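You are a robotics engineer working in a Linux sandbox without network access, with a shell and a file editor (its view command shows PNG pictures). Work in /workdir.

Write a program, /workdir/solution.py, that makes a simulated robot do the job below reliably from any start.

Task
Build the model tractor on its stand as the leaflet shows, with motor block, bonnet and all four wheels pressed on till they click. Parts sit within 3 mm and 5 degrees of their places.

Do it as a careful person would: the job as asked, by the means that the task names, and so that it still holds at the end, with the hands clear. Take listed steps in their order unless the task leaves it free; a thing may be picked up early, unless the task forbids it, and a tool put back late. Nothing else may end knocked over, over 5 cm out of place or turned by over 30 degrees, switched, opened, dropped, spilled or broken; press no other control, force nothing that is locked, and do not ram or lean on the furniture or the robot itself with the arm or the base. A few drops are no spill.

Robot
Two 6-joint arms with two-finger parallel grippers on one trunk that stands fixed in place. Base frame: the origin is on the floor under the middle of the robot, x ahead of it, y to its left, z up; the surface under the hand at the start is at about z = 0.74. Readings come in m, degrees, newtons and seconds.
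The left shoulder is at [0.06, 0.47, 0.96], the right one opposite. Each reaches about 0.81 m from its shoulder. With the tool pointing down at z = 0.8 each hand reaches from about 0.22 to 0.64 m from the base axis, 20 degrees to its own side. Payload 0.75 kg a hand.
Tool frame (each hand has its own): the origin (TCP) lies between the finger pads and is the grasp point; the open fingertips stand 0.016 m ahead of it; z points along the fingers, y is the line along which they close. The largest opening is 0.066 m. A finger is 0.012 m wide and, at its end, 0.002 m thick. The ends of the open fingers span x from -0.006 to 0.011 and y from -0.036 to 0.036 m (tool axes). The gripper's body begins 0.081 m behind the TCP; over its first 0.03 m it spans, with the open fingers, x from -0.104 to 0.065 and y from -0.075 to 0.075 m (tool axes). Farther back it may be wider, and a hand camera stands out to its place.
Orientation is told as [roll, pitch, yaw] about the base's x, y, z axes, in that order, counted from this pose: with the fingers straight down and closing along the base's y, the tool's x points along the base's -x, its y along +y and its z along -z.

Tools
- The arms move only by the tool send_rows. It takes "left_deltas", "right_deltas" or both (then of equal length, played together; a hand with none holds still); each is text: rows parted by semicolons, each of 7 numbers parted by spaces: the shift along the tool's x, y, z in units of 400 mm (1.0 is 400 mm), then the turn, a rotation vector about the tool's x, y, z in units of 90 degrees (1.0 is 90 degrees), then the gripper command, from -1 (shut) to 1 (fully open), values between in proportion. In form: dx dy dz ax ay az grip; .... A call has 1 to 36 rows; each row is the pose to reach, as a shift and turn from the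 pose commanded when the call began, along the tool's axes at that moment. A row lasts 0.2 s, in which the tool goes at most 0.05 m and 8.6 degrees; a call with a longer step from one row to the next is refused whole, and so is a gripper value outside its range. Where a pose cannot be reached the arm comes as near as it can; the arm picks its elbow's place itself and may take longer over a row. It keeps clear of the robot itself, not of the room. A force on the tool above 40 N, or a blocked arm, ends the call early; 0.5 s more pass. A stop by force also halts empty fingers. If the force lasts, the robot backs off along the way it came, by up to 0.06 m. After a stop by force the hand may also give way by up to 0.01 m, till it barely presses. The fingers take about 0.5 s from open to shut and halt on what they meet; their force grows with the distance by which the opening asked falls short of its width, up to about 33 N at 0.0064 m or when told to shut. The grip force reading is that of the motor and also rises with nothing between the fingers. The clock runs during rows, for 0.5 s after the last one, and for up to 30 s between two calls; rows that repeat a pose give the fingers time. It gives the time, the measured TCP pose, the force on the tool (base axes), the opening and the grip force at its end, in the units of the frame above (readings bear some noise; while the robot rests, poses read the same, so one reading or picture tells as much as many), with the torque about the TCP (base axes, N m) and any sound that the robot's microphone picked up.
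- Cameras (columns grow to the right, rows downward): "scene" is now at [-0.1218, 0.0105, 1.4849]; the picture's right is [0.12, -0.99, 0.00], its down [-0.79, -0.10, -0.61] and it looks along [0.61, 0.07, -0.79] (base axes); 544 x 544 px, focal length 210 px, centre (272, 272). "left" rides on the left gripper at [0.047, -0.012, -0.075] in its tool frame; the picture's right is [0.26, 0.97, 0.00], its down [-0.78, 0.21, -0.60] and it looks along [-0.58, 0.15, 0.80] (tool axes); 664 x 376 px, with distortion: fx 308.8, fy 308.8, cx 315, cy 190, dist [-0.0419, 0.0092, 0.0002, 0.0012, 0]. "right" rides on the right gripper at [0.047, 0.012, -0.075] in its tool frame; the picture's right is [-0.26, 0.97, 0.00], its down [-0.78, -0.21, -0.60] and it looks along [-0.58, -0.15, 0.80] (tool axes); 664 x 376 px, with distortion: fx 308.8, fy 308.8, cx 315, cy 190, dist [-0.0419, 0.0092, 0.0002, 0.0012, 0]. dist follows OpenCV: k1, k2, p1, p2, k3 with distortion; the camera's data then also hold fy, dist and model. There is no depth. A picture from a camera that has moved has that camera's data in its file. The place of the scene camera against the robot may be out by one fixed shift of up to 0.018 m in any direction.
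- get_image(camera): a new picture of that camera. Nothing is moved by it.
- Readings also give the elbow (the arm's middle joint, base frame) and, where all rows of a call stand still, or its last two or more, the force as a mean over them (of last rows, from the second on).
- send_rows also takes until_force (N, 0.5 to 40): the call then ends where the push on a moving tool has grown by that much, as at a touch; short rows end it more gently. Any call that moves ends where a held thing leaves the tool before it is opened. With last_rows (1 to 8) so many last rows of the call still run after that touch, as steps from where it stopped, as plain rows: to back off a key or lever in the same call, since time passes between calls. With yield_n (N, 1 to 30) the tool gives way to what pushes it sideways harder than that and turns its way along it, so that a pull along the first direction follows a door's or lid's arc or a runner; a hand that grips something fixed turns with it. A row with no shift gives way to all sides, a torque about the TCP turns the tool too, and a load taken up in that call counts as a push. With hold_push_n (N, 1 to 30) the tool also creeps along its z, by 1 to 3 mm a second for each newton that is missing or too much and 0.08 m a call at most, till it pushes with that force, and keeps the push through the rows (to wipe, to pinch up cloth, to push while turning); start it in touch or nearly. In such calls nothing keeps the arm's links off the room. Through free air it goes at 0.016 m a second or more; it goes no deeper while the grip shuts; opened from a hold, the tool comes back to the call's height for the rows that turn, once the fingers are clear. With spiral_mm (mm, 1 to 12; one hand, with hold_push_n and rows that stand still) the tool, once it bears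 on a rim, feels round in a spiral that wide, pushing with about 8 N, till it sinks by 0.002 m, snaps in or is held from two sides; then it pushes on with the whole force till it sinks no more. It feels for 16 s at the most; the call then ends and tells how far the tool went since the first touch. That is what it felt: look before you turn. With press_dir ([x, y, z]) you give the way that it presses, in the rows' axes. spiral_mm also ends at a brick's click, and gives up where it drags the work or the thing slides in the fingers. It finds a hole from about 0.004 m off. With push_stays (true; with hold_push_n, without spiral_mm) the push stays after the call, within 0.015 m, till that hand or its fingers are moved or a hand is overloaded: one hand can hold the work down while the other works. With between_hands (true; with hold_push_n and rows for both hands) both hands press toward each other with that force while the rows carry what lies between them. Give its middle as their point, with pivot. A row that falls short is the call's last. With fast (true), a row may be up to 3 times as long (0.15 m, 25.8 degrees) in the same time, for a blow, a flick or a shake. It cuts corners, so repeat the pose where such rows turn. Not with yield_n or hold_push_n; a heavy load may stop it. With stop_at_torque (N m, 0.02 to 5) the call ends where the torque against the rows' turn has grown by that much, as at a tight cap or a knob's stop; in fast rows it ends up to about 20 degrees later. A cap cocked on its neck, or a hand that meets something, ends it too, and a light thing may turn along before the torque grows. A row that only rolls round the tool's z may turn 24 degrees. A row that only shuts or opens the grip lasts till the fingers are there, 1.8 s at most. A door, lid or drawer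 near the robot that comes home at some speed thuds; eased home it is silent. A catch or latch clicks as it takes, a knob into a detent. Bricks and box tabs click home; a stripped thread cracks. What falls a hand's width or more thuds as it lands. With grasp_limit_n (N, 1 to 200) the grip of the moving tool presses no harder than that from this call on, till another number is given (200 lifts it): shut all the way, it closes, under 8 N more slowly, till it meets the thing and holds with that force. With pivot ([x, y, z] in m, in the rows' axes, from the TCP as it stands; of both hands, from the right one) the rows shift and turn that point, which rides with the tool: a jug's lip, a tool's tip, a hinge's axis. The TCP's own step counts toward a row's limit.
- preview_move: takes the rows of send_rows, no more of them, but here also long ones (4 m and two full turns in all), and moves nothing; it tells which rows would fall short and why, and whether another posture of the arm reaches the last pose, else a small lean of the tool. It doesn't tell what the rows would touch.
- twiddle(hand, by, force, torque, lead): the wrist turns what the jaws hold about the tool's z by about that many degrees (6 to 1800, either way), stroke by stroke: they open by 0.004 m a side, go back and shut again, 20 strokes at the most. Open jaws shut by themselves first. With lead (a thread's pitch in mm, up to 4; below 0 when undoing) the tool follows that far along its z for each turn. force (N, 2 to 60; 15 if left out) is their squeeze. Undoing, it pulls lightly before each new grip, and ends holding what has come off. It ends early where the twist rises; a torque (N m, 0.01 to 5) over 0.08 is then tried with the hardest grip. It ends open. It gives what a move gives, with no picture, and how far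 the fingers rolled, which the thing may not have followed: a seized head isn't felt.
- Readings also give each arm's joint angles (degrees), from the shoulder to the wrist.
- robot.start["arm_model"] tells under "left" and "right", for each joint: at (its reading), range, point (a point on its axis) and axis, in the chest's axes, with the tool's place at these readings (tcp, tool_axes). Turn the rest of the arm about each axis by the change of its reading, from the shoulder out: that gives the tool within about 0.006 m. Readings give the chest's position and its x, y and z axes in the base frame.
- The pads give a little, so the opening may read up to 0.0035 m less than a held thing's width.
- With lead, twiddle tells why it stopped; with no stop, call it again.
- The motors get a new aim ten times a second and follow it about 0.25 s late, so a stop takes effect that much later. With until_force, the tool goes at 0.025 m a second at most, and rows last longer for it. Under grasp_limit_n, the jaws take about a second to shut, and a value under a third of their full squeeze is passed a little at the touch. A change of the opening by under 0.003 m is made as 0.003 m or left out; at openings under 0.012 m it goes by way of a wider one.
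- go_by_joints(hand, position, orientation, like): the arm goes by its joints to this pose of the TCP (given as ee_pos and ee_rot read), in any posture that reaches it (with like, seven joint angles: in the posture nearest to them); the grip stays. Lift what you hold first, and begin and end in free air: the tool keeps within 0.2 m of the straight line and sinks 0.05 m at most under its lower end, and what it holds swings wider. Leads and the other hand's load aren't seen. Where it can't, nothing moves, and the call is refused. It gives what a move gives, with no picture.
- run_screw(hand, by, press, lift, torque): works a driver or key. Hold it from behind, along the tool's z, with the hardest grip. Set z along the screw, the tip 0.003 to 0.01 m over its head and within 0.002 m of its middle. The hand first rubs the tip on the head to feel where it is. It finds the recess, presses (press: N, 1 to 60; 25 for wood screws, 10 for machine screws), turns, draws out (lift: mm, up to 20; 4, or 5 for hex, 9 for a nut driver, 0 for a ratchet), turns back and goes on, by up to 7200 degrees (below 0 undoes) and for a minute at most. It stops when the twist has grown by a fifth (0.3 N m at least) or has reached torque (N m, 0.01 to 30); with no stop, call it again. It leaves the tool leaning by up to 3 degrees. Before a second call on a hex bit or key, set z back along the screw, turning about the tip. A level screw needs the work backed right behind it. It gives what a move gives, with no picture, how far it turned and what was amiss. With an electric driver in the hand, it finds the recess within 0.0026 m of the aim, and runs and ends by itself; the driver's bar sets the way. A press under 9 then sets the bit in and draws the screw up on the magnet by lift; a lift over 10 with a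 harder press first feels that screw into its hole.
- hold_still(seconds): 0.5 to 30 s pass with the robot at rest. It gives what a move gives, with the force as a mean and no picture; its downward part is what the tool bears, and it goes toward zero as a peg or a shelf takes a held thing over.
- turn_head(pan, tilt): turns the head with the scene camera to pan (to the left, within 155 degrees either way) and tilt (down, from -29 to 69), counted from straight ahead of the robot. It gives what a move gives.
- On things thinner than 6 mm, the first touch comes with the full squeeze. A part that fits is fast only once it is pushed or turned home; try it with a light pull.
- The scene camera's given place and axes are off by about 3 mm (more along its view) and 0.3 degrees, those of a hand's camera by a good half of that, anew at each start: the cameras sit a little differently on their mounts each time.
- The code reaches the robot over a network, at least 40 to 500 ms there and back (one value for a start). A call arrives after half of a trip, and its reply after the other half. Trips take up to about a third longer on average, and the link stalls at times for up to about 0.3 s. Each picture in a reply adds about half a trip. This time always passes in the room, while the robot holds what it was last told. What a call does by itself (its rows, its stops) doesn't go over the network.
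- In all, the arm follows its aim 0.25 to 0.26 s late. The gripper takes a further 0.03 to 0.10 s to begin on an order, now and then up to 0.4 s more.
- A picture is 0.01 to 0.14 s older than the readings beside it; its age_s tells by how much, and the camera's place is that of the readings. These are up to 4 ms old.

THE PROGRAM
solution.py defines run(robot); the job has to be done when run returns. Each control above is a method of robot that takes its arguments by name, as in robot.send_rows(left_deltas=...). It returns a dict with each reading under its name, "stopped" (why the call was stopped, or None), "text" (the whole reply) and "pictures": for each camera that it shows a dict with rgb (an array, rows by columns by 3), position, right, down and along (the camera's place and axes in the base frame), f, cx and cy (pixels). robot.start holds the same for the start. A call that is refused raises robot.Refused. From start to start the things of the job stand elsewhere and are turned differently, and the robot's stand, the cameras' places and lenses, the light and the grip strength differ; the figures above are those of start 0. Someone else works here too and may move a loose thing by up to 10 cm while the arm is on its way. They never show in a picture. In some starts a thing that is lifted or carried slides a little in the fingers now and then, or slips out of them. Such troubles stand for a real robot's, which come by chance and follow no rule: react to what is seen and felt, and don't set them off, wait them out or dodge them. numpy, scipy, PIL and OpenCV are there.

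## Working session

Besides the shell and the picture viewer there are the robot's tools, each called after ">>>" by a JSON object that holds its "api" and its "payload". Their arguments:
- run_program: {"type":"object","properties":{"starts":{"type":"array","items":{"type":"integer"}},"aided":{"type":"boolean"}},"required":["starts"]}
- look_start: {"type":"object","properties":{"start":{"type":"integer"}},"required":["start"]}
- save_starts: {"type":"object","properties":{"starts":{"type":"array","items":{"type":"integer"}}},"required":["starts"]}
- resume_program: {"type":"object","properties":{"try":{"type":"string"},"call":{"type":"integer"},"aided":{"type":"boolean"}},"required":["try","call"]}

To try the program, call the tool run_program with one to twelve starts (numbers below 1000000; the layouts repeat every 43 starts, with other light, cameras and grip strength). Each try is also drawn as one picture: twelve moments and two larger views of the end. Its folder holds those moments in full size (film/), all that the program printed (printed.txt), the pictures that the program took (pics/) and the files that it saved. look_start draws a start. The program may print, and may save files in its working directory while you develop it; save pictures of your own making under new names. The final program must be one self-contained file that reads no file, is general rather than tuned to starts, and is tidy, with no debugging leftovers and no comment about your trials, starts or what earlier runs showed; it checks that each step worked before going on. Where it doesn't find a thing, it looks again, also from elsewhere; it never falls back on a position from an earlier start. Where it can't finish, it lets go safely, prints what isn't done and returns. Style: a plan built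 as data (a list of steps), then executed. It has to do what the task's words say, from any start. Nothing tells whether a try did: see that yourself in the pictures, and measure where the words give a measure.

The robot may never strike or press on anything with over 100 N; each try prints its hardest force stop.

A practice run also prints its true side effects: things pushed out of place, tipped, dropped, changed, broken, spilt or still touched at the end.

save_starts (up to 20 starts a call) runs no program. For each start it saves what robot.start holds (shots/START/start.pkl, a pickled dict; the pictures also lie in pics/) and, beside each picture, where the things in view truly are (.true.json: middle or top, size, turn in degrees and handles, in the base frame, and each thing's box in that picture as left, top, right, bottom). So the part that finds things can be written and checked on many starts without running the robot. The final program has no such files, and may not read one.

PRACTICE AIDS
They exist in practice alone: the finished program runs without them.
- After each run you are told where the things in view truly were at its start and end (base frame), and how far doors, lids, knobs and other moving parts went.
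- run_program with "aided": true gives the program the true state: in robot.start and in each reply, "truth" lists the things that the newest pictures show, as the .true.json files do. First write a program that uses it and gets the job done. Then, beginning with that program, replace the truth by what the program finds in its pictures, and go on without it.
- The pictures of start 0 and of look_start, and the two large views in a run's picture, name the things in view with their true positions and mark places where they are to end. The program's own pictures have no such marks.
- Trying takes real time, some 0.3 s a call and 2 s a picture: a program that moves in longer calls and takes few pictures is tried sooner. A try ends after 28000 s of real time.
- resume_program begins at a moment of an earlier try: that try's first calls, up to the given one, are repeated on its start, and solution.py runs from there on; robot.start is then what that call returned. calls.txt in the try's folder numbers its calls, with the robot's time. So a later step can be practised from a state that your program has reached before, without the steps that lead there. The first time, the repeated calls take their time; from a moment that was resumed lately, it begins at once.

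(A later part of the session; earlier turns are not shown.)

```bash
cd /workdir; cat src/f_kit.py src/h_ways.py src/g_space.py
```

```text
# ---------------------------------------------------------------- the parts and how they can be held


FINGERTIP = np.array([3.0, 0, 16.4])
PAD = FINGERTIP - list(itertools.product((-3, 0, 3), [0], range(3, 13)))


@dataclass
class Grip:
    """Two faces of a part that the fingers can take, and how much is to be said against them.
    A grip that is not fit for building serves only to turn the part over. step: the degrees between its directions."""
    middle: tuple
    axis: np.ndarray
    width: float
    cost: float = 0.0
    builds: bool = True
    step: int = 15


@dataclass(eq=False)
class Grasp:
    """A grip from one direction: tool is the tool's pose in the part's axes."""
    tool: np.ndarray
    width: float
    cost: float
    builds: bool


@dataclass(eq=False)
class Kind:
    """turns: how many turns about its z leave the part looking the same. travel: how far it goes onto its pegs.
    contrast: how well its edges show against a board."""
    name: str
    model: Model
    grips: list
    turns: int = 1
    travel: float = 8.0
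    clicks: bool = False
    contrast: float = 1.0

    @cached_property
    def likenesses(self):
        return np.array([turn(Z, 360 * count / self.turns) for count in range(self.turns)])

    @cached_property
    def grasps(self):
        grasps, shell = [], self.model.shell
        directions = [(grip, degrees) for grip in self.grips for degrees in range(0, 360, grip.step)]
        for (grip, degrees), side, (depth, shallow) in itertools.product(directions, SIDES, ((5.0, 0), (0.0, 5), (-5.0, 15))):
            middle, axis, width = grip.middle, grip.axis, grip.width
            along = apply(turn(axis, degrees), X if axis is Z else Z)
            tool = pose(np.array([np.cross(side * axis, along), side * axis, along]).T, middle) @ shift(*Z * depth - FINGERTIP)
            if max(self.model.distance(apply(tool, PAD + Y * pad * width / 2)).min() for pad in SIDES) > 2.3:
                continue
            body, closed, opened = apply(inverse(tool), shell), hand_model(width), hand_model(min(WIDEST, width + 8))
            if all(closed.distance(body + X * aside).min() > -1.2 for aside in (2, -2)) and all(
                    opened.distance(body + Z * back).min() > 1.5 for back in (10, 22)):
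                grasps.append(Grasp(tool, width, grip.cost + shallow, grip.builds))
        return grasps

    @cached_property
    def tools(self):
        return np.array([grasp.tool for grasp in self.grasps])

    @lru_cache(maxsize=None)
    def clearances(self, up):
        """For each likeness and grasp, how far the hand stays above the table when the part lies this way up."""
        ups = np.einsum('i,lij,gjk->lgk', up, self.likenesses[:, :3, :3], self.tools[:, :3])
        lowest = [(ups[:, index, :3] @ hand_model(min(WIDEST, grasp.width + 8)).extremes.T).min(1)
                  for index, grasp in enumerate(self.grasps)]
        return np.where(ups[..., 2] < -0.3, np.transpose(lowest) + ups[..., 3] - (self.model.extremes @ up).min(), -np.inf)

    @cached_property
    def sockets(self):
        return [middle for solid, middle in zip(self.model.solids, self.model.middles) if middle[2] < 0 and solid.colour == 'black']

    @cached_property
    def centre_of_mass(self):
        axes = [np.linspace(low, high, 25) for low, high in zip(self.model.extremes.min(0), self.model.extremes.max(0))]
        grid = np.array(np.meshgrid(*axes)).reshape(3, -1).T
        return grid[self.model.distance(grid) < 0].mean(0)

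    @cached_property
    def rests(self):
        """The turns in which the part can lie on a table, each with the angle by which it may be tipped."""
        ways = unit(np.array([[np.cos(t), np.sin(t)] for t in np.radians(np.arange(0, 360, 5))]))
        rests = []
        for down in np.vstack([np.eye(3), -np.eye(3), self.model.hull.equations[:, :3]]):
            lying = swing(down, -Z)
            points = apply(lying, self.model.extremes - self.centre_of_mass)
            rise = points[:, 2] - points[:, 2].min()
            margin = (points[rise < 0.4, :2] @ ways.T).max(0).min()
            rests.append((lying, np.degrees(np.arctan2(margin, -points[:, 2].min()))))
        distinct = []
        for lying, tipping in sorted(rests, key=lambda rest: -rest[1] - 3 * (abs(rest[0][2, :3]).max() > 0.9999)):
            if tipping > 4.5 and all(angle(lying[2, :3], (known @ like)[2, :3]) > 25
                                   for known, _ in distinct for like in self.likenesses):
                distinct.append((lying, tipping))
        return distinct

    @cached_property
    def flips(self):
        """The turns about its middle after which the part fills much the same space and may be mistaken for itself."""
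        body = self.model.shell[::5]
        turns = [shift(*self.centre_of_mass) @ pose(turned) @ shift(*-self.centre_of_mass)
                 for turned in Rotation.create_group('O').as_matrix()]
        return self.unlike([flip for flip in turns if np.mean(self.model.distance(apply(flip, body)) > 3) < 0.25], 10)

    def alike(self, where, others, degrees):
        """Whether the part at this pose is turned much as at another one, or at one of several."""
        traces = np.einsum('aij,bij->ab', (where @ self.likenesses)[:, :3, :3], np.reshape(others, (-1, 4, 4))[:, :3, :3])
        return traces.max(initial=-1) >= 1 + 2 * np.cos(np.radians(degrees))

    def unlike(self, poses, degrees):
        """Leaves out each pose that is turned like an earlier one."""
        kept = []
        for where in poses:
            if not self.alike(where, kept, degrees):
                kept.append(where)
        return kept

    def standing(self, turned, x, y, floor):
        """The pose with that turn in which the part's middle is over x, y and it touches the floor."""
        middle = apply(turned, self.model.middle)
        return shift(x - middle[0], y - middle[1], floor - apply(turned, self.model.extremes)[:, 2].min()) @ turned


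ROUND = 24

CHASSIS = Kind('chassis', Model(chassis()), [Grip((-19, 0, 72), Y, 30), Grip((14, 0, 60), Y, 26)])
MOTOR = Kind('motor block', Model(motor()), [Grip((2, 0, 15), Y, 27), Grip((0, 0, 14), X, 58, 15, False),
                                             Grip((0, 0, 15), Z, 30, 0, False)], clicks=True)
GRILLE = Kind('grille', Model(grille()), [Grip((-6.5, 0, 22), Y, 30), Grip((-4, 0, 12), Y, 30, 5), Grip((-3, 0, 27), Y, 30, 20),
                                          Grip((0, 0, 15), X, 16, 0, False), Grip((0, 0, 15), Z, 30, 0, False)], contrast=0.7)
DASH = Kind('dash', Model(dash()), [Grip((0, 0, 19), Y, 30), Grip((0, 0, 18), X, 20, 3)])
BONNET = Kind('bonnet', Model(bonnet()), [Grip((-5, 0, 7), Y, 33), Grip((0, 0, 7), Z, 14, 0, False)], clicks=True)
REAR_WHEEL = Kind('rear wheel', Model(rear_wheel()), [Grip((29, 0, 10.5), Z, 21)], ROUND, 16.5, True)
FRONT_WHEEL = Kind('front wheel', Model(front_wheel()), [Grip((0, 0, 6.5), Y, 48), Grip((14, 0, 6.5), Z, 13, 10)], ROUND, 9.6, True)
BALLAST = Kind('ballast', Model(ballast()), [Grip((0, 0, 11), Y, 34), Grip((4, 0, 11), Y, 34, 6), Grip((0, 0, 11), X, 18),
                                             Grip((0, 0, 9), Z, 18, 0, False)], 2)
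SEAT = Kind('seat', Model(seat()), [Grip((-2, 0, 16), Y, 30), Grip((0, 0, 14), X, 27, 20)])
MUDGUARD = Kind('mudguard', Model(mudguard()), [Grip((0, -0.5, 10), X, 28, step=5), Grip((0, 16, 26), X, 56, 90),
                                                Grip((0, 16, 30), Y, 18, 70)])
ROLL_BAR = Kind('roll bar', Model(roll_bar()), [Grip((0, 0, 58), Y, 49, 15), Grip((0, 0, 29), Y, 38, 5), Grip((0, 0, 6), Y, 38),
                                                Grip((0, 0, 6), X, 10)], 2)
STEERING_WHEEL = Kind('steering wheel', Model(steering_wheel()), [Grip((0, 0, 15), Y, 33)], ROUND)
AIR_CLEANER = Kind('air cleaner', Model(air_cleaner()), [Grip((0, 0, 17), Y, 16)], ROUND)
EXHAUST = Kind('exhaust', Model(exhaust()), [Grip((0, 0, 20), Y, 12)], ROUND)
WHEELS = REAR_WHEEL, FRONT_WHEEL
EASIEST_FIRST = [REAR_WHEEL, FRONT_WHEEL, BONNET, MUDGUARD, DASH, BALLAST, AIR_CLEANER, SEAT, MOTOR, ROLL_BAR, STEERING_WHEEL,
                 GRILLE, EXHAUST]


class Thing(Frame):
    """The chassis or one part. place: where on the chassis it has been fitted. caught: whether it has clicked.
    source: where it was picked up. shunned: the grasps with which it could not be fitted."""

    def __init__(self, belief, kind):
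        super().__init__(belief, None, np.eye(4), spread(1, 1))
        self.kind, self.model, self.found, self.caught = kind, kind.model, False, False
        self.place = self.source = self.taken_by = None
        self.held_gap, self.failures, self.shunned = 0.0, 0, []

    @property
    def middle(self):
        return apply(self.pose, self.model.middle)

    @property
    def on_edge(self):
        return self.kind in WHEELS and abs(self.pose[2, 2]) < 0.2

    @property
    def grasp(self):
        """How the hand holds the thing at present."""
        return replace(self.taken_by, tool=inverse(self.local))

    @property
    def level(self):
        """The base's axes at the thing's middle."""
        return shift(*self.middle)


# ---------------------------------------------------------------- choosing how to take a part to its place

REGRASP, LEEWAY = 45.0, 1.8
SKEWS = [(shift(*FINGERTIP) @ turn(X, degrees) @ shift(*-FINGERTIP), 5 * abs(degrees)) for degrees in (0, 12, -12)]


def strain(arm, tools, upright=0.006):
    """What is to be said against each of these tool poses; infinite where the arm cannot work there."""
    lean = np.degrees(np.arccos(np.clip(-tools[..., 2, 2], -1, 1)))
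    spare = np.min([arm.spare(near) for near in (tools, tools @ shift(z=-30), shift(z=30) @ tools)], axis=0)
    return np.where((spare > 0) & (lean < 76), upright * lean ** 2 + np.interp(spare, (0, 8, 20), (30, 6, 0)), np.inf)


@dataclass
class Hold:
    """An arm's tool pose on a part that stands at some pose."""
    cost: float
    arm: Arm = None
    where: np.ndarray = None
    tool: np.ndarray = None
    grasp: Grasp = None


NO_HOLD = Hold(np.inf)


class Planner:
    """Finds the cheapest chain of grasps, with stops on the table between them if need be. It works on a graph whose
    nodes are the goal, each arm with each grasp, and the stops. The links between grasps and stops are at first costed
    with only the table in the way, and are checked against the things around when a chain is to use them."""

    def __init__(self, arms, kind, goal, stops, space, shunned):
        """goal: the pose at which the part is to end. stops: gives (pose, cost) for places to set it down."""
        self.arms, self.kind, self.goal, self.space, self.find_stops = arms, kind, goal, space, stops
        self.rooms, self.checked, self.stops = {}, set(), None
        self.holders = list(itertools.product(arms, kind.grasps))
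        self.costs = np.array([grasp.cost + sum(max(0, 30 - 0.6 * apart(grasp.tool, bad.tool)[1]) for bad in shunned)
                               for _, grasp in self.holders])
        self.finish = np.array([self.to_goal(arm, grasp).cost for arm, grasp in self.holders])
        self.onward = self.finish

    def hold(self, arm, where, grasp, fitting=False, leeway=0.0, skew=np.eye(4)):
        """The best way to have this grasp on the part at this pose. What was planned with a margin is later
        allowed some leeway. Fingers that come askew turn the part square as they close."""
        wheres = where @ self.kind.likenesses
        tools = wheres @ grasp.tool @ skew
        costs = strain(arm, tools, 0.03 if fitting else 0.006)
        hand = hand_model(min(WIDEST, grasp.width + (4 if fitting else 8)))
        for index in np.argsort(costs)[:min(6, (costs < 150).sum())]:
            tool, room = tools[index], 15.0
            for near in (tool, tool @ shift(z=-22), moved(tool, where[:3, 2] * 14 if fitting else Z * 14)):
                room = room if room < 0.5 - leeway else min(room, self.room(hand, near))
            if room >= 0.5 - leeway:
                return Hold(costs[index] + 5 * max(0, 4 - room), arm, wheres[index], tool, grasp)
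        return NO_HOLD

    def room(self, hand, tool):
        key = hand, tool.tobytes()
        if key not in self.rooms:
            self.rooms[key] = self.space.room(hand, tool)
        return self.rooms[key]

    def to_goal(self, arm, grasp, leeway=0.0):
        return self.hold(arm, self.goal, grasp, True, leeway) if grasp.builds else NO_HOLD

    def rough(self, where, leeway=0.0, skew=np.eye(4)):
        """For each arm with each grasp, the cost at this pose with only the table in the way."""
        usable = self.kind.clearances(tuple(where[2, :3].round(3))) > 1.5 - leeway
        likeness, grasp = np.nonzero(usable)
        tools = (where @ self.kind.likenesses)[likeness] @ self.kind.tools[grasp] @ skew
        costs = np.full((len(self.arms), *usable.shape), np.inf)
        costs[:, usable] = [strain(arm, tools) for arm in self.arms]
        return costs.min(1).ravel()

    def link_stops(self):
        """Builds the graph; its links lead away from the goal, which is the last node."""
        if self.stops is not None:
            return
        stops = list(self.find_stops())
        self.stops = np.reshape([where for where, _ in stops], (-1, 4, 4))
        puts = np.reshape([self.rough(where) for where in self.stops], (-1, len(self.holders))) + 1
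        picks = puts + self.costs + REGRASP + np.array([cost for _, cost in stops])[:, None]
        links = np.zeros((len(self.holders) + len(stops) + 1,) * 2, np.float32)
        held, resting = slice(len(self.holders)), slice(len(self.holders), -1)
        links[-1, held], links[held, resting], links[resting, held] = self.finish + 1, picks.T, puts
        self.links = csr_matrix(np.where(np.isfinite(links), links, 0))
        self.reckon()

    def reckon(self):
        self.onward, self.next = dijkstra(self.links, indices=self.links.shape[0] - 1, return_predecessors=True)

    def proven(self, node):
        """Checks the cheapest chain from this node. False if it has turned out dearer than reckoned."""
        dearer = False
        while self.stops is not None and self.next[node] < len(self.next) - 1 and len(self.checked) < 2500:
            holder, stop = sorted((node, self.next[node]))
            if (holder, stop) not in self.checked:
                self.checked.add((holder, stop))
                arm, grasp = self.holders[holder]
                more = self.hold(arm, self.stops[stop - len(self.holders)], grasp).cost + 1 - self.links[stop, holder]
                if more > 3:
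                    self.links[stop, holder] += more
                    self.links[holder, stop] += more
                    dearer = True
            node = self.next[node]
        if dearer:
            self.reckon()
        return not dearer

    def cheapest(self, bounds, nodes, find_hold):
        """The best of some first moves, each with a lower bound of its cost and the node to which it leads."""
        holds = {}
        while np.isfinite(totals := bounds + self.onward[nodes]).any():
            index = totals.argmin()
            if index not in holds:
                holds[index], bounds[index] = find_hold(index)
            elif self.proven(nodes[index]):
                return replace(holds[index], cost=totals[index])
        return NO_HOLD

    def first_pick(self, where):
        def find_hold(index):
            (skew, cost), (arm, grasp) = SKEWS[index // len(self.holders)], self.holders[nodes[index]]
            hold = self.hold(arm, where, grasp, leeway=LEEWAY, skew=skew)
            return hold, hold.cost + cost + self.costs[nodes[index]]

        bounds = np.concatenate([self.rough(where, LEEWAY, skew) + cost + self.costs for skew, cost in SKEWS])
        nodes = np.arange(len(bounds)) % len(self.holders)
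        return self.cheapest(bounds, nodes, find_hold)

    def pick(self, where):
        """How best to take the part from this pose."""
        direct = self.first_pick(where)
        if direct.cost < 1.4 * REGRASP:
            return direct
        self.link_stops()
        return self.first_pick(where)

    def stop(self, arm, grasp):
        """Where best to set down a part that is held by this grasp."""
        def find_hold(index):
            hold = self.hold(arm, self.stops[index], grasp, leeway=1.5 * LEEWAY)
            return hold, hold.cost

        self.link_stops()
        bounds = strain(arm, self.stops[:, None] @ self.kind.likenesses @ grasp.tool).min(1)
        return self.cheapest(bounds, len(self.holders) + np.arange(len(self.stops)), find_hold)


# ---------------------------------------------------------------- free space

DOWN = pose(np.diag([-1.0, 1, -1]))
CELL = 3.0
CELLS = np.dstack(np.meshgrid(np.arange(160, 760, CELL), np.arange(-540, 540, CELL), indexing='ij'))


def cell_of(points):
    index = np.clip(np.rint((points[..., :2] - CELLS[0, 0]) / CELL), 0, np.array(CELLS.shape[:2]) - 1).astype(int)
    return index[..., 0], index[..., 1]


def pointing(azimuth, lean=0.0, roll=0.0):
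    """The tool's turn: down, leaning toward the azimuth, then rolled about its own z."""
    return turn(Z, azimuth) @ turn(Y, -lean) @ DOWN @ turn(Z, roll)


def bearing(arm, point):
    return np.degrees(np.arctan2(*(point - arm.shoulder)[1::-1]))


class Space:
    """What a hand and its load must keep clear of: a cloud of points, a height for each cell and a far limit."""

    def __init__(self, clouds, floor, far):
        self.points, self.floor, self.far = np.vstack([np.zeros((0, 3))] + clouds), floor, far

    def room(self, model, where):
        """How far the model is from touching anything, up to 15 mm."""
        corners = apply(where, model.corners)
        low, high = corners.min(0) - 15, corners.max(0) + 15
        near = self.points[((self.points > low) & (self.points < high)).all(1)]
        beyond = np.maximum(self.far - corners[:, 0] + 0.58 * (corners[:, 2] - TABLE), corners[:, 2] - 1080)
        return min(model.distance(apply(inverse(where), near)).min(initial=15), beyond.min(),
                   (corners[:, 2] - self.floor[cell_of(corners)]).min())

    def route(self, arm, goal, bodies):
        """Joint angles that lead to the goal, and by how much that way falls short of being roomy. If need be the
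        hand backs out, rises over the things and comes in along its fingers. bodies: (model, pose in the tool)."""
        def room(tool):
            return min(self.room(model, tool @ offset) for model, offset in bodies)

        def raised(tool, height):
            inward = unit((arm.shoulder - tool[:3, 3]) * [1, 1, 0])
            options = (moved(tool, Z * max(0, height - tool[2, 3]) + inward * mm) for mm in (0, 20, 45, 80))
            return next(filter(arm.reaches, options), tool)

        @lru_cache(maxsize=None)
        def shortfall(a, b):
            worst = 0.0
            for joints in np.linspace(a, b, 2 + int(abs(np.subtract(b, a)).max() / 0.045))[1:]:
                tool = arm.tool(joints)
                wanted = min(12, *(end - 1 + 0.1 * apart(tool, at)[0] for end, at in zip(rooms, ends)))
                free = room(tool)
                if free < min(wanted - 2, 3):
                    return np.inf
                worst = max(worst, wanted - free)
            return worst

        ends = start, _ = arm.pose, goal
        rooms, ways = [room(end) for end in ends], []
        exits = [[end, *filter(arm.reaches, (end @ shift(z=-35), end @ shift(z=-90)))] for end in ends]
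        for out, back in itertools.product(*exits):
            low, high = sorted((out[2, 3], back[2, 3]))
            for height in (low, max(high, low + 40), 910, 960, 1010, 1060):
                tools = [start, out, raised(out, height), raised(back, height), back, goal]
                tools = [start] + [b for a, b in zip(tools, tools[1:]) if not np.allclose(a, b)]
                length = sum(apart(a, b)[0] + 30 for a, b in zip(tools, tools[1:]))
                ways.append((length, [tuple(arm.angles(tool)) for tool in tools]))
        best = None, np.inf
        for _, corners in sorted(ways):
            worst = 0.0
            for leg in zip(corners, corners[1:]):
                worst = worst if worst >= best[1] else max(worst, shortfall(*leg))
            if worst < best[1]:
                best = list(np.array(corners[1:] or corners)), worst
            if worst < 1:
                break
        return best
```

```bash
cd /workdir; cat src/e_arms.py src/c1_models.py
```

```text
# ---------------------------------------------------------------- the arms


def about(axis, radians):
    c, s = np.cos(radians), np.sin(radians)
    return np.array([[[1, 0, 0], [0, c, -s], [0, s, c]], [[c, 0, s], [0, 1, 0], [-s, 0, c]],
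                     [[c, -s, 0], [s, c, 0], [0, 0, 1]]][axis])


class Linkage:
    """An arm's geometry: waist, shoulder, elbow and a wrist of three joints. Angles are in radians."""
    JOINTS = ((2, -1), (1, 1), (1, 1), (0, -1), (1, 1), (0, -1))
    DRIVEN = [0, 1, 3, 4, 5, 6]
    MARGINS = np.radians([3, 2.5, 4, 8, 8, 8])
    FLANGE = np.array([-Z, Y, X]).T
    BULK = Model(hand(40)[-4:]).corners

    def __init__(self, model, chest):
        points = apply(chest, np.array(model['point']) * 1000)
        tool = chest @ squared_up(model['tool_axes'], np.array(model['tcp']) * 1000)
        self.base = shift(*points[1])
        self.upper, self.fore, self.hand = np.linalg.norm(np.diff([*points[[1, 3, 5]], tool[:3, 3]], axis=0), axis=1)
        room = np.radians(np.array(model['range']) - np.array(model['at'])[:, None])[self.DRIVEN]
        axes = np.array(model['axis'])[self.DRIVEN] @ chest[:3, :3].T
        room *= np.sign((self.motion(self.angles(tool))[1][3:].T * axes).sum(1))[:, None]
        self.lowest, self.highest = np.sort(self.angles(tool)[:, None] + room).T

    @property
    def shoulder(self):
        return self.base[:3, 3]

    def tool(self, angles):
        return self.motion(angles)[0]

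    def motion(self, angles):
        """The tool's pose, and how it shifts and turns in the base frame with each joint."""
        rotation, place, axes, pivots = self.base[:3, :3], self.shoulder, [], []
        for (axis, sign), value, length in zip(self.JOINTS, angles, (0, self.upper, self.fore, 0, 0, self.hand)):
            axes.append(rotation[:, axis] * sign)
            pivots.append(place)
            rotation = rotation @ about(axis, sign * value)
            place = place + rotation[:, 0] * length
        return pose(rotation @ self.FLANGE, place), np.c_[np.cross(axes, place - pivots), axes].T

    def wrist(self, tool):
        return (tool[..., :3, 3] - self.hand * tool[..., :3, 2] - self.shoulder) @ self.base[:3, :3]

    def angles(self, tool):
        """The joint angles for one pose or for an array of poses."""
        x, y, z = np.moveaxis(self.wrist(tool), -1, 0)
        a, b = self.upper, self.fore
        bend = np.arccos(np.clip((x * x + y * y + z * z - a * a - b * b) / (2 * a * b), -1, 1))
        waist = np.arctan2(y, x)
        pitch = bend - np.arctan2(z, np.hypot(x, y)) - np.arctan2(b * np.sin(bend), a + b * np.cos(bend))
        cw, sw, cp, sp = np.cos(waist), np.sin(waist), np.cos(pitch), np.sin(pitch)
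        forearm = np.stack([cw * cp, sw * cp, -sp, -sw, cw, 0 * cw, cw * sp, sw * sp, cp], -1).reshape(*x.shape, 3, 3)
        n = forearm @ self.base[:3, :3].T @ tool[..., :3, :3] @ self.FLANGE.T
        return np.stack([-waist, pitch - bend, bend, -np.arctan2(n[..., 1, 0], -n[..., 2, 0]),
                         np.arccos(np.clip(n[..., 0, 0], -1, 1)), -np.arctan2(n[..., 0, 1], n[..., 0, 2])], -1)

    def spare(self, tool):
        """How far poses lie inside the arm's reach: in mm of stretch or from its platform, or in half degrees of a joint."""
        angles, stretch = self.angles(tool), np.linalg.norm(self.wrist(tool), axis=-1)
        joints = (np.minimum(angles - self.lowest, self.highest - angles) - self.MARGINS).min(-1)
        joints = np.minimum(joints, angles[..., 4] - 0.2)
        x, z = (tool[..., row, :3] @ self.BULK.T + tool[..., row, 3:] for row in (0, 2))
        platform = np.maximum(x - 190, z - 900).min(-1)
        return np.min([stretch - 200, self.upper + self.fore - 9 - stretch, np.degrees(joints) * 2, platform], axis=0)

    def reaches(self, tool):
        return self.spare(tool) > 0


# ---------------------------------------------------------------- what the robot believes


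class Belief:
    """A Kalman filter over the arms' errors, the cameras' mounts and the poses of the things."""
    SIZE = 180

    def __init__(self):
        self.members = []
        self.covariance = np.zeros((self.SIZE, self.SIZE))

    def enrol(self, member, covariance):
        first = self.members[-1].slot.stop if self.members else 0
        member.belief, member.slot = self, slice(first, first + len(covariance))
        self.members.append(member)
        self.covariance[member.slot, member.slot] = covariance

    def rewrite(self, slot, rows, noise):
        """Makes one member's error a linear function of all errors, plus fresh noise."""
        change = np.eye(self.SIZE)
        change[slot] = rows
        self.covariance = change @ self.covariance @ change.T
        self.covariance[slot, slot] += noise

    def relation(self, viewer, frame):
        """The pose of frame in viewer, its covariance and how it depends on all errors."""
        viewer_pose, viewer_rows = viewer.linearised() if viewer else (np.eye(4), np.zeros((6, self.SIZE)))
        frame_pose, frame_rows = frame.linearised()
        relative = inverse(viewer_pose) @ frame_pose
        rows = frame_rows - adjoint(inverse(relative)) @ viewer_rows
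        return relative, rows @ self.covariance @ rows.T + spread(0.05, 0.03), rows

    def absorb(self, viewer, frame, fit):
        """Takes in a fit that was made against the relation of these two."""
        expected, prior, rows = self.relation(viewer, frame)
        gain = self.covariance @ rows.T @ np.linalg.inv(prior)
        posterior = np.linalg.inv(np.linalg.inv(prior) + fit.information)
        self.covariance = self.covariance - gain @ (prior - posterior) @ gain.T
        self.covariance = (self.covariance + self.covariance.T) / 2
        corrections = gain @ untwist(inverse(expected) @ fit.in_camera)
        for member in self.members:
            member.correct(corrections[member.slot])

    def constrain(self, viewer, frame, jacobian, misses, spreads):
        """Takes in that some measures of the frame's pose in viewer should grow by misses."""
        expected, prior, _ = self.relation(viewer, frame)
        weighted = np.transpose(jacobian) / np.square(spreads)
        step = np.linalg.solve(np.linalg.inv(prior) + weighted @ jacobian, weighted @ misses)
        self.absorb(viewer, frame, Fit(expected @ twist(step), weighted @ jacobian, 1.0, 0))


class Frame:
    """An estimated pose that rides on a parent (an arm or another frame) or stands on the table."""

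    def __init__(self, belief, parent, local, covariance):
        self.parent, self.local = parent, local
        belief.enrol(self, covariance)

    @property
    def pose(self):
        return self.parent.pose @ self.local if self.parent else self.local

    def linearised(self):
        rows = np.zeros((6, Belief.SIZE))
        if self.parent:
            rows = adjoint(inverse(self.local)) @ self.parent.linearised()[1]
        rows[:, self.slot] += np.eye(6)
        return self.pose, rows

    def correct(self, step):
        self.local = self.local @ twist(step)

    def own(self, covariance, axes):
        """A covariance that is given in other axes, in the frame's own."""
        carry = adjoint(inverse(self.pose) @ axes)
        return carry @ covariance @ carry.T

    def loosen(self, covariance, axes):
        self.belief.covariance[self.slot, self.slot] += self.own(covariance, axes)

    def restart(self, parent, local, covariance, axes):
        self.parent, self.local = parent, local
        self.belief.rewrite(self.slot, 0, self.own(covariance, axes))

    def hand_to(self, parent):
        """The frame stays where it is and rides on another parent from now on."""
        where, rows = self.linearised()
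        self.parent, self.local = parent, inverse(parent.pose) @ where if parent else where
        if parent:
            rows = rows - adjoint(inverse(self.local)) @ parent.linearised()[1]
        self.belief.rewrite(self.slot, rows, 0)


# ---------------------------------------------------------------- the robot

WIDEST = 66.0


def read_tool(readings, name):
    rotation = Rotation.from_euler('xyz', readings[name + '_ee_rot'], degrees=True).as_matrix()
    return pose(rotation @ np.diag([-1.0, 1, -1]), np.array(readings[name + '_ee_pos']) * 1000)


@lru_cache(maxsize=None)
def finger_model(gap):
    return Model(fingers(gap))


@lru_cache(maxsize=None)
def hand_model(gap):
    return Model(hand(gap))


@lru_cache(maxsize=None)
def hand_cloud(gap):
    """Points round a hand, with a margin."""
    return np.vstack([hand_model(gap).shell[first::8] + 7 * way for first, way in enumerate((X, -X, Y, -Y, Z, -Z))])


class Arm(Linkage):
    """One arm as it truly stands: its base is a little off, and its joint angles are the read ones plus a fixed
    offset and a wobble that changes with posture. Readings and commands count in the nominal linkage."""
    OFFSET = np.radians([1.0, 1.0, 1.0, 3.5, 3.5, 3.5])
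    WOBBLE = np.radians([0.04, 0.08, 0.1, 0.18, 0.18, 0.18])
    BASE = np.r_[4.0, 2.5, 1.5, np.radians([0.3, 0.5, 0.1])]
    STIFFNESS = np.array([70.0, 260, 240, 50, 70, 9.5]) * 1000
    # By how much each joint trails its command: alone, and for each mm of the lever by which the hand weighs on it.
    DROOP = np.radians([[0, 0.23, -0.07, 0, 0, 0], [0, 0.0028, 0.00135, 0.007, 0.002, 0]])
    FRICTION = np.radians([[0.07, 0.09, 0.22, 0.13, 0.18, 0.16], [0, 0.0015, 0.0007, 0, 0, 0]])

    def __init__(self, name, start, belief):
        geometry = start['arm_model'][name], squared_up(start['chest axes'], np.array(start['chest position']) * 1000)
        super().__init__(*geometry)
        self.nominal, self.name, self.side = Linkage(*geometry), name, np.sign(self.shoulder[1])
        self.aim, self.aim_exact = read_tool(start, name), False
        self.read, self.gap = self.nominal.angles(self.aim), start[name + '_finger_gap'] * 1000
        self.errors, self.sense, self.trim = np.zeros((2, 6)), np.zeros(6), np.zeros(6)
        self.opening, self.cast = WIDEST, np.array([1.03, 1.0, 0.96])
        belief.enrol(self, np.diag(np.r_[self.OFFSET, self.WOBBLE, self.BASE] ** 2))
        self.mount = inverse(self.aim) @ Picture(start['pictures'][name]).read_pose
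        self.camera = Frame(belief, self, self.mount, spread(1.7, 0.18))

    @property
    def joints(self):
        return self.read + self.errors.sum(0)

    @property
    def pose(self):
        return self.tool(self.joints)

    def linearised(self):
        tool, jacobian = self.motion(self.joints)
        rows = np.zeros((6, Belief.SIZE))
        rows[:, self.slot] = np.c_[np.tile(np.kron(np.eye(2), tool[:3, :3].T) @ jacobian, 2), adjoint(inverse(tool) @ self.base)]
        return tool, rows

    def correct(self, step):
        self.errors += step[:12].reshape(2, 6)
        self.base = self.base @ twist(step[12:])

    def update(self, tool):
        """Takes in a new reading of the tool's pose."""
        read = self.nominal.angles(tool)
        kept = np.exp(-abs(read - self.read).sum())
        wobble = slice(self.slot.start + 6, self.slot.start + 12)
        self.belief.rewrite(wobble, np.eye(Belief.SIZE)[wobble] * kept, np.diag(self.WOBBLE ** 2) * (1 - kept ** 2))
        self.errors[1] *= kept
        self.read = read

    def lag(self, joints):
        """How far the joints trail their commands in this posture, given the sense in which each last turned."""
        tool, jacobian = self.motion(joints)
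        lever = jacobian[2] + np.cross(jacobian[3:].T, -120 * tool[:3, 2])[:, 2]
        return self.DROOP[0] + self.DROOP[1] * lever + self.sense * (self.FRICTION[0] + self.FRICTION[1] * abs(lever))

    def orders_for(self, path):
        """The joint angles to command for a path. A first order takes up the slack of joints that turn round."""
        orders = []
        for before, joints in zip([self.joints] + path, path):
            turning, lag = np.clip((joints - before) / 0.008, -1, 1), self.lag(before)
            self.sense = self.sense + abs(turning) * (np.sign(turning) - self.sense)
            slack = self.lag(before) - lag
            if not orders and abs(slack).max() > 0.005:
                orders.append(self.read + lag + self.trim + 0.8 * slack)
            orders.append(joints - self.errors.sum(0) + self.lag(joints) + self.trim)
        return orders

    def anchor(self):
        """Takes the present command as the one that holds the arm, free of contact, where it is."""
        self.trim = self.nominal.angles(self.aim) - self.read - self.lag(self.joints)

    def point_motion(self, point):
        """How a point in the tool shifts, and how the tool turns, with each joint."""
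        tool, jacobian = self.motion(self.joints)
        return jacobian[:3] + np.cross(jacobian[3:].T, tool[:3, :3] @ point).T, jacobian[3:]

    def sag(self, force, point):
        """How far the soft joints must be commanded beyond their place to push with this force at a point in the tool."""
        return self.point_motion(point)[0].T @ force / self.STIFFNESS

    def sway(self, step, point, way):
        """Steps of waist and wrist, which stick least, that shift a point in the tool across the way."""
        shifts, turns = self.point_motion(point)
        across = np.eye(3) - np.outer(way, way)
        system = np.vstack([across @ shifts, 0.3 * way @ shifts, 25 * turns, np.diag([10.0, 500, 500, 4, 4, 4])])
        return np.linalg.lstsq(system, np.r_[across @ step, np.zeros(10)], rcond=None)[0]

    def lose_aim(self, trailing=True):
        self.aim, self.aim_exact = self.nominal.tool(self.read + trailing * self.lag(self.joints)), False

    def rows(self, aims):
        steps = [untwist(inverse(self.aim) @ aim) / ([400] * 3 + [np.pi / 2] * 3) for aim in aims]
        return '; '.join(' '.join(f'{value:.6f}' for value in (*step, self.opening / WIDEST * 2 - 1)) for step in steps)

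    def aims_through(self, orders, pace):
        """Commanded poses, one a row, along a path in joint space; pace is the longest step in mm.
        A quick motion waits a row at each corner, so as not to cut it."""
        aims, before = [], self.nominal.angles(self.aim)
        for order in orders:
            samples = [self.nominal.tool(joints) for joints in np.linspace(before, order, 5)]
            mm, degrees = 4 * np.max([apart(a, b) for a, b in zip(samples, samples[1:])], axis=0)
            count = max(1, int(np.ceil(max(mm / pace, degrees / 7.5, abs(order - before).max() / 0.2))))
            aims += [self.nominal.tool(joints) for joints in np.linspace(before, order, count + 1)[1:]]
            aims += aims[-1:] * int(mm / count > 14)
            before = order
        return aims


class Rig:
    """The robot's controls, with the book-keeping that they need."""

    def __init__(self, robot):
        self.robot, self.belief, self.clicks = robot, Belief(), 0
        self.arms = self.left, self.right = [Arm(name, robot.start, self.belief) for name in ('left', 'right')]

    def other(self, arm):
        return self.right if arm is self.left else self.left

    def note(self, reply):
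        for arm in self.arms:
            arm.update(read_tool(reply, arm.name))
            arm.gap = reply[arm.name + '_finger_gap'] * 1000
        self.clicks += reply['text'].count('snap') + reply['text'].count('click')
        return reply['stopped'] or ('out of reach' if 'out of reach' in reply['text'] else '')

    def play(self, plan, **manner):
        """Sends one arm or both through commanded poses, one a row. True if the motion was stopped."""
        for first in range(0, max(map(len, plan.values())), 36):
            pieces = {arm: aims[first:first + 36] for arm, aims in plan.items()}
            rows = {arm.name + '_deltas': arm.rows(piece) for arm, piece in pieces.items()}
            stopped = self.note(self.robot.send_rows(**rows, **manner))
            for arm, piece in pieces.items():
                arm.aim = piece[-1]
                if stopped:
                    arm.lose_aim('now the measured one' not in stopped)
            if stopped:
                return True
        return False

    def command(self, arm, orders, pace):
        aims = arm.aims_through(orders, pace)
        return self.play({arm: aims + aims[-1:]})

    def command_together(self, orders, rows=5):
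        """Takes both arms, in step with each other, a short way to their joint angles."""
        ways = {arm: np.linspace(arm.nominal.angles(arm.aim), order, rows + 1)[1:] for arm, order in orders.items()}
        return self.play({arm: [arm.nominal.tool(joints) for joints in (*way, way[-1])] for arm, way in ways.items()})

    def grip(self, arm, opening):
        arm.opening = min(opening, WIDEST)
        self.play({arm: [arm.aim]})

    def resync(self, arm):
        """At first and after a stop the commanded pose is known only roughly; an absolute move in free air makes it exact."""
        if not arm.aim_exact:
            angles = Rotation.from_matrix(arm.aim[:3, :3] @ np.diag([-1.0, 1, -1])).as_euler('xyz', degrees=True)
            with suppress(self.robot.Refused):
                reply = self.robot.go_by_joints(hand=arm.name, position=list(arm.aim[:3, 3] / 1000), orientation=list(angles))
                arm.aim_exact = not self.note(reply)

    def picture(self, arm):
        picture = Picture(self.robot.get_image(camera=arm.name)['pictures'][arm.name])
        arm.update(picture.read_pose @ inverse(arm.mount))
        return self.develop(arm, picture)

    def develop(self, arm, picture):
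        """Gives a picture its pose, the fingers' place in it and the table's white."""
        picture.pose = arm.camera.pose
        picture.block(finger_model(round(arm.gap, 1)), arm.pose)
        picture.block(hand_model(round(self.other(arm).gap)), self.other(arm).pose)
        grid = picture.grid(6).reshape(-1, 2)
        x, y, _ = picture.ground(grid).T
        column, row = grid[picture.shows(grid) & (x > 260) & (x < 660) & (abs(y) < 480)].T
        if len(row) > 50:
            rgb = cv2.blur(picture.rgb, (3, 3))[row, column]
            red = rgb[:, 0] / arm.cast[0]
            picture.white = (arm.cast * np.percentile(red[red > 0.5 * np.percentile(red, 93)], 60)).astype(np.float32)
            bright, red_over_green, green_over_blue = picture.tones(rgb).T
            table = rgb[(bright > -0.25) & (abs(red_over_green) < 0.08) & (abs(green_over_blue) < 0.1) & (rgb.max(1) < 250)]
            if len(table) > 100:
                arm.cast += (np.median(table / table[:, 1:2], axis=0) - arm.cast) * len(table) / (len(table) + 1000)
        picture.restore_red()
        return picture


# ---------------------------------------------------------------- the kit
# The tractor's axes: x to its front, y to its left, z up from the table under the middle of the stand.
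# Each part has its origin on its socket face and goes on along its own -z.

SIDES = (1, -1)


def slab(x0, x1, half_width, z0, z1, colour, radius=0.0):
    return box(x0, x1, -half_width, half_width, z0, z1, colour, radius)


def socket(x, y, radius=2.7):
    return spot((x, y, 0), -Z, radius, 'black', 10)


def tube(points, radius, colour):
    return [rod(a, b, radius, colour) for a, b in zip(points, points[1:])]


def chassis():
    solids = [slab(-105.0, 105.0, 62.0, 0, 8.0, 'blue', 0.4), slab(-9, 75.9, 12.9, 52.8, 66.0, 'frame', 1),
              slab(73, 96.5, 12.0, 48.6, 56.0, 'frame', 0.8), slab(-93.3, -8.7, 15.2, 52.1, 80.2, 'frame', 2.8),
              slab(-105.4, -93, 4.8, 56.0, 59.0, 'black', 0.5), slab(54.3, 62.3, 33.0, 44.0, 52.0, 'frame', 0.8),
              peg(5.0, 0, 66), peg(41.0, 0, 66, 4.0), peg(-54.6, 0, 80), peg(-66.6, 0, 80)]
    for x in (-61.0, 26.0):
        solids += [lathe((x, 0, 8), Z, [(0, 11.3), (4.8, 6.0)], 'steel', 20), rod((x, 0, 12), (x, 0, 53), 5.8, 'steel')]
    for side in SIDES:
        out = side * Y
        solids += [box(-75.0, -47.0, side * 13, side * 34.7, 74.3, 80.2, 'frame', 0.8),
                   box(-32.8, -8.4, side * 15, side * 32.5, 57.5, 59.9, 'black', 0.4),
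                   lathe((-61, 0, 66), out, [(15, 10.7), (35.0, 8.0)], 'frame', 18),
                   lathe((-61, 0, 66), out, [(35, 6.0), (37.6, 6.0)], 'steel', 18),
                   lathe((58.3, 0, 48), out, [(32, 5.9), (35.0, 5.9)], 'steel', 18),
                   peg(-61, side * 38.0, 66, 3, 16.5, out), peg(58.3, side * 36.0, 48, 3, 9.6, out)]
        solids += [peg(x, side * y, z) for x, y, z in ((64.3, 7.1, 66), (87.7, 6.6, 56), (-20.0, 6.8, 80),
                                                       (-86.3, 9.1, 80), (-69.1, 27.3, 80), (-53.0, 27.3, 80))]
    return solids


def motor():
    solids = [slab(-28.8, 28.8, 11.9, 0, 22.0, 'grey', 1.2), slab(-26.6, 26.6, 9.7, 20, 30.0, 'grey', 1.2),
              peg(15.0, 0, 30, 3.0), peg(-15.0, 0, 30, 2.0), socket(18, 0, 4.1), socket(-18, 0),
              rod((-20.8, 11.8, 19.1), (20.8, 11.8, 19.1), 2.1, 'copper'),
              rod((-23.7, 11.2, 7.0), (-8.0, 11.2, 7.0), 3.0, 'black'), rod((15.9, 11.3, 3.1), (15.9, 11.3, 12.4), 2.7, 'cream')]
    return solids + [rod((x, 11.8, 19), (x, 11.8, 25.2), 1.5, 'copper') for x in np.linspace(-19.3, 19.3, 4)]


def grille():
    solids = [slab(-7.7, 7.7, 15.0, 0, 30.0, 'cream', 1.2), slab(7.5, 8.6, 11.8, 3.2, 27.2, 'bars')]
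    for side in SIDES:
        solids += [lathe((0, side * 18.2, 21.0), X, [(2.2, 0.7), (5.4, 3.3), (8.1, 3.6)], 'black'), socket(0, side * 7.1)]
    return solids


COLUMN = shift(-4.9, 0, 30) @ turn(Y, -24.2) @ shift(z=6.1)


def dash():
    column = [lathe((0, 0, 0), Z, [(-8, 4.1), (0, 4.1)], 'black'), peg(0, 0, 0)]
    return [slab(-9.9, 9.9, 14.9, 0, 30.0, 'teal', 1.8), slab(-10.3, -9.9, 11.9, 17.2, 26.8, 'bars'),
            lathe((4.6, -8.7, 30), Z, [(0, 2.0), (1.6, 2.0)], 'steel'), socket(0, 6.8), socket(0, -6.8),
            *(solid.at(COLUMN) for solid in column)]


def bonnet():
    def section(x, half_width, height, radius):
        shoulder = [(x, half_width - radius + radius * np.cos(t), height - radius + radius * np.sin(t))
                    for t in np.radians([0, 30, 60, 90])]
        half = [(x, half_width, 0)] + shoulder
        return half + [(x, -y, z) for x, y, z in half[::-1]]

    sections = [section(-40.5, 16.0, 14.0, 5.6), section(34.0, 16.0, 14.0, 5.6), section(37.3, 15.5, 13.2, 5.6),
                section(39.7, 14.2, 11.0, 4.5), section(40.5, 12.4, 8.0, 2.8)]
    stripes = [box(-36.0, 32.0, side * 15.9, side * 16.4, 3.0, 5.5, 'cream') for side in SIDES]
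    return [Solid(np.array(sections, float), 'teal'), peg(-16.3, -4.6, 14), peg(18.7, 4.6, 14),
            socket(6.5, 0, 3.2), socket(-23.5, 0, 2.2), *stripes]


def wheel(radius, width, rim, bevel):
    tread = [(0, radius - bevel), (bevel, radius), (width - bevel, radius), (width, radius - bevel)]
    return [lathe((0, 0, 0), Z, tread, 'black', 36), spot((0, 0, 0), -Z, rim, 'cream', 28),
            spot((0, 0, width), Z, rim, 'cream', 28), spot((0, 0, -0.2), -Z, 3.1, 'black')]


def rear_wheel():
    return wheel(41.8, 21.0, 27.0, 4.0)


def front_wheel():
    return wheel(23.9, 13.0, 15.5, 2.6)


def ballast():
    plates = [box(-8.9, 8.9, y - 2.3, y + 2.3, 0, 17.8, 'yellow', 0.6) for y in np.linspace(-14.7, 14.7, 6)]
    return plates + [slab(-8.2, 8.2, 16, 0, 16.2, 'yellow'), socket(0, 6.6), socket(0, -6.6)]


def seat():
    back = slab(-2.5, 2.5, 13.8, 0, 17.0, 'brown', 1.9).at(shift(-12.3, 0, 18.0) @ turn(Y, -2.6))
    return [slab(-11.4, 11.4, 7.9, 0, 12.5, 'black', 0.8), slab(-13.1, 13.2, 15.0, 12.5, 18.6, 'brown', 2.5), back]


def mudguard():
    outer, inner = ([(r * np.sin(t), r * np.cos(t) - 13.8) for t in np.radians(np.linspace(-35.5, 35.5, 9))]
                    for r in (48.2, 46.6))
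    roof = [prism([inner[i], outer[i], outer[i + 1], inner[i + 1]], 7.1, 24.6, 'teal') for i in range(8)]
    return [box(-13.9, 13.9, -7.1, 7.1, 0, 14.6, 'teal', 1), prism(inner + [(12.5, 0), (-12.5, 0)], 7.1, 8.9, 'teal'),
            lathe((0, 15.7, 34.4), Z, [(0, 1.9), (1.6, 1.9)], 'orange'), socket(8, 2.8), socket(-8, 2.8), *roof]


def roll_bar():
    half = [(16.1, 10), (16.1, 34.0), (21.6, 46.5), (21.6, 70.8), (19.8, 75.2), (15.4, 77.0)]
    points = [(0, y, z) for y, z in half] + [(0, -y, z) for y, z in half[::-1]]
    return [slab(-5.0, 5.0, 19.1, 0, 10.8, 'black', 0.6), *tube(points, 2.8, 'black')]


def steering_wheel():
    rim = [(14.7 * np.cos(t), 14.7 * np.sin(t), 15.4) for t in np.linspace(0, 2 * np.pi, 19)]
    return [lathe((0, 0, 0), Z, [(0, 4.9), (11.7, 4.9)], 'black', 16), *tube(rim, 1.5, 'black')]


def air_cleaner():
    return [lathe((0, 0, 0), Z, [(0, 5.8), (15.2, 5.8)], 'red', 18), socket(0, 0),
            lathe((0, 0, 0), Z, [(15.1, 7.9), (20.4, 7.9), (21.4, 5.5), (22.0, 2)], 'red', 18)]


def exhaust():
    return [lathe((0, 0, 0), Z, [(0, 6.1), (27.4, 6.1), (30.9, 2.5)], 'pipe', 16),
            lathe((0, 0, 0), Z, [(30.9, 2.5), (47.6, 2.5)], 'pipe'), socket(0, 0)]


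def fingers(gap):
    """Both fingers in the tool's axes."""
    tip, middle, root = ([(x0, inner, z), (x1, inner, z), (x1, outer, z), (x0, outer, z)] for z, x0, x1, inner, outer in
                         ((16.4, -2.0, 8.0, 0, 1.7), (-30, -18.5, 17.6, 4.5, 21.3), (-70, -33.0, 26.1, 8.3, 34.5)))
    finger = [Solid(np.array([tip, middle]), 'black'), Solid(np.array([middle, root]), 'black'),
              lathe((15.2, 6, -53.2), Y, [(0, 13.3), (18.9, 13.3)], 'black', 16)]
    return [solid.at(np.diag([1, side, 1, 1]) @ shift(y=gap / 2)) for side in SIDES for solid in finger]


def hand(gap):
    """Fingers, rail, camera, motor housing and wrist."""
    return fingers(gap) + [slab(-36, 36, 78, -135, -70, 'black'), slab(25, 68, 28, -92, -60, 'black'),
                           slab(-108, -30, 35, -160, -81, 'black'), slab(-38, 38, 38, -240, -130, 'black')]
```

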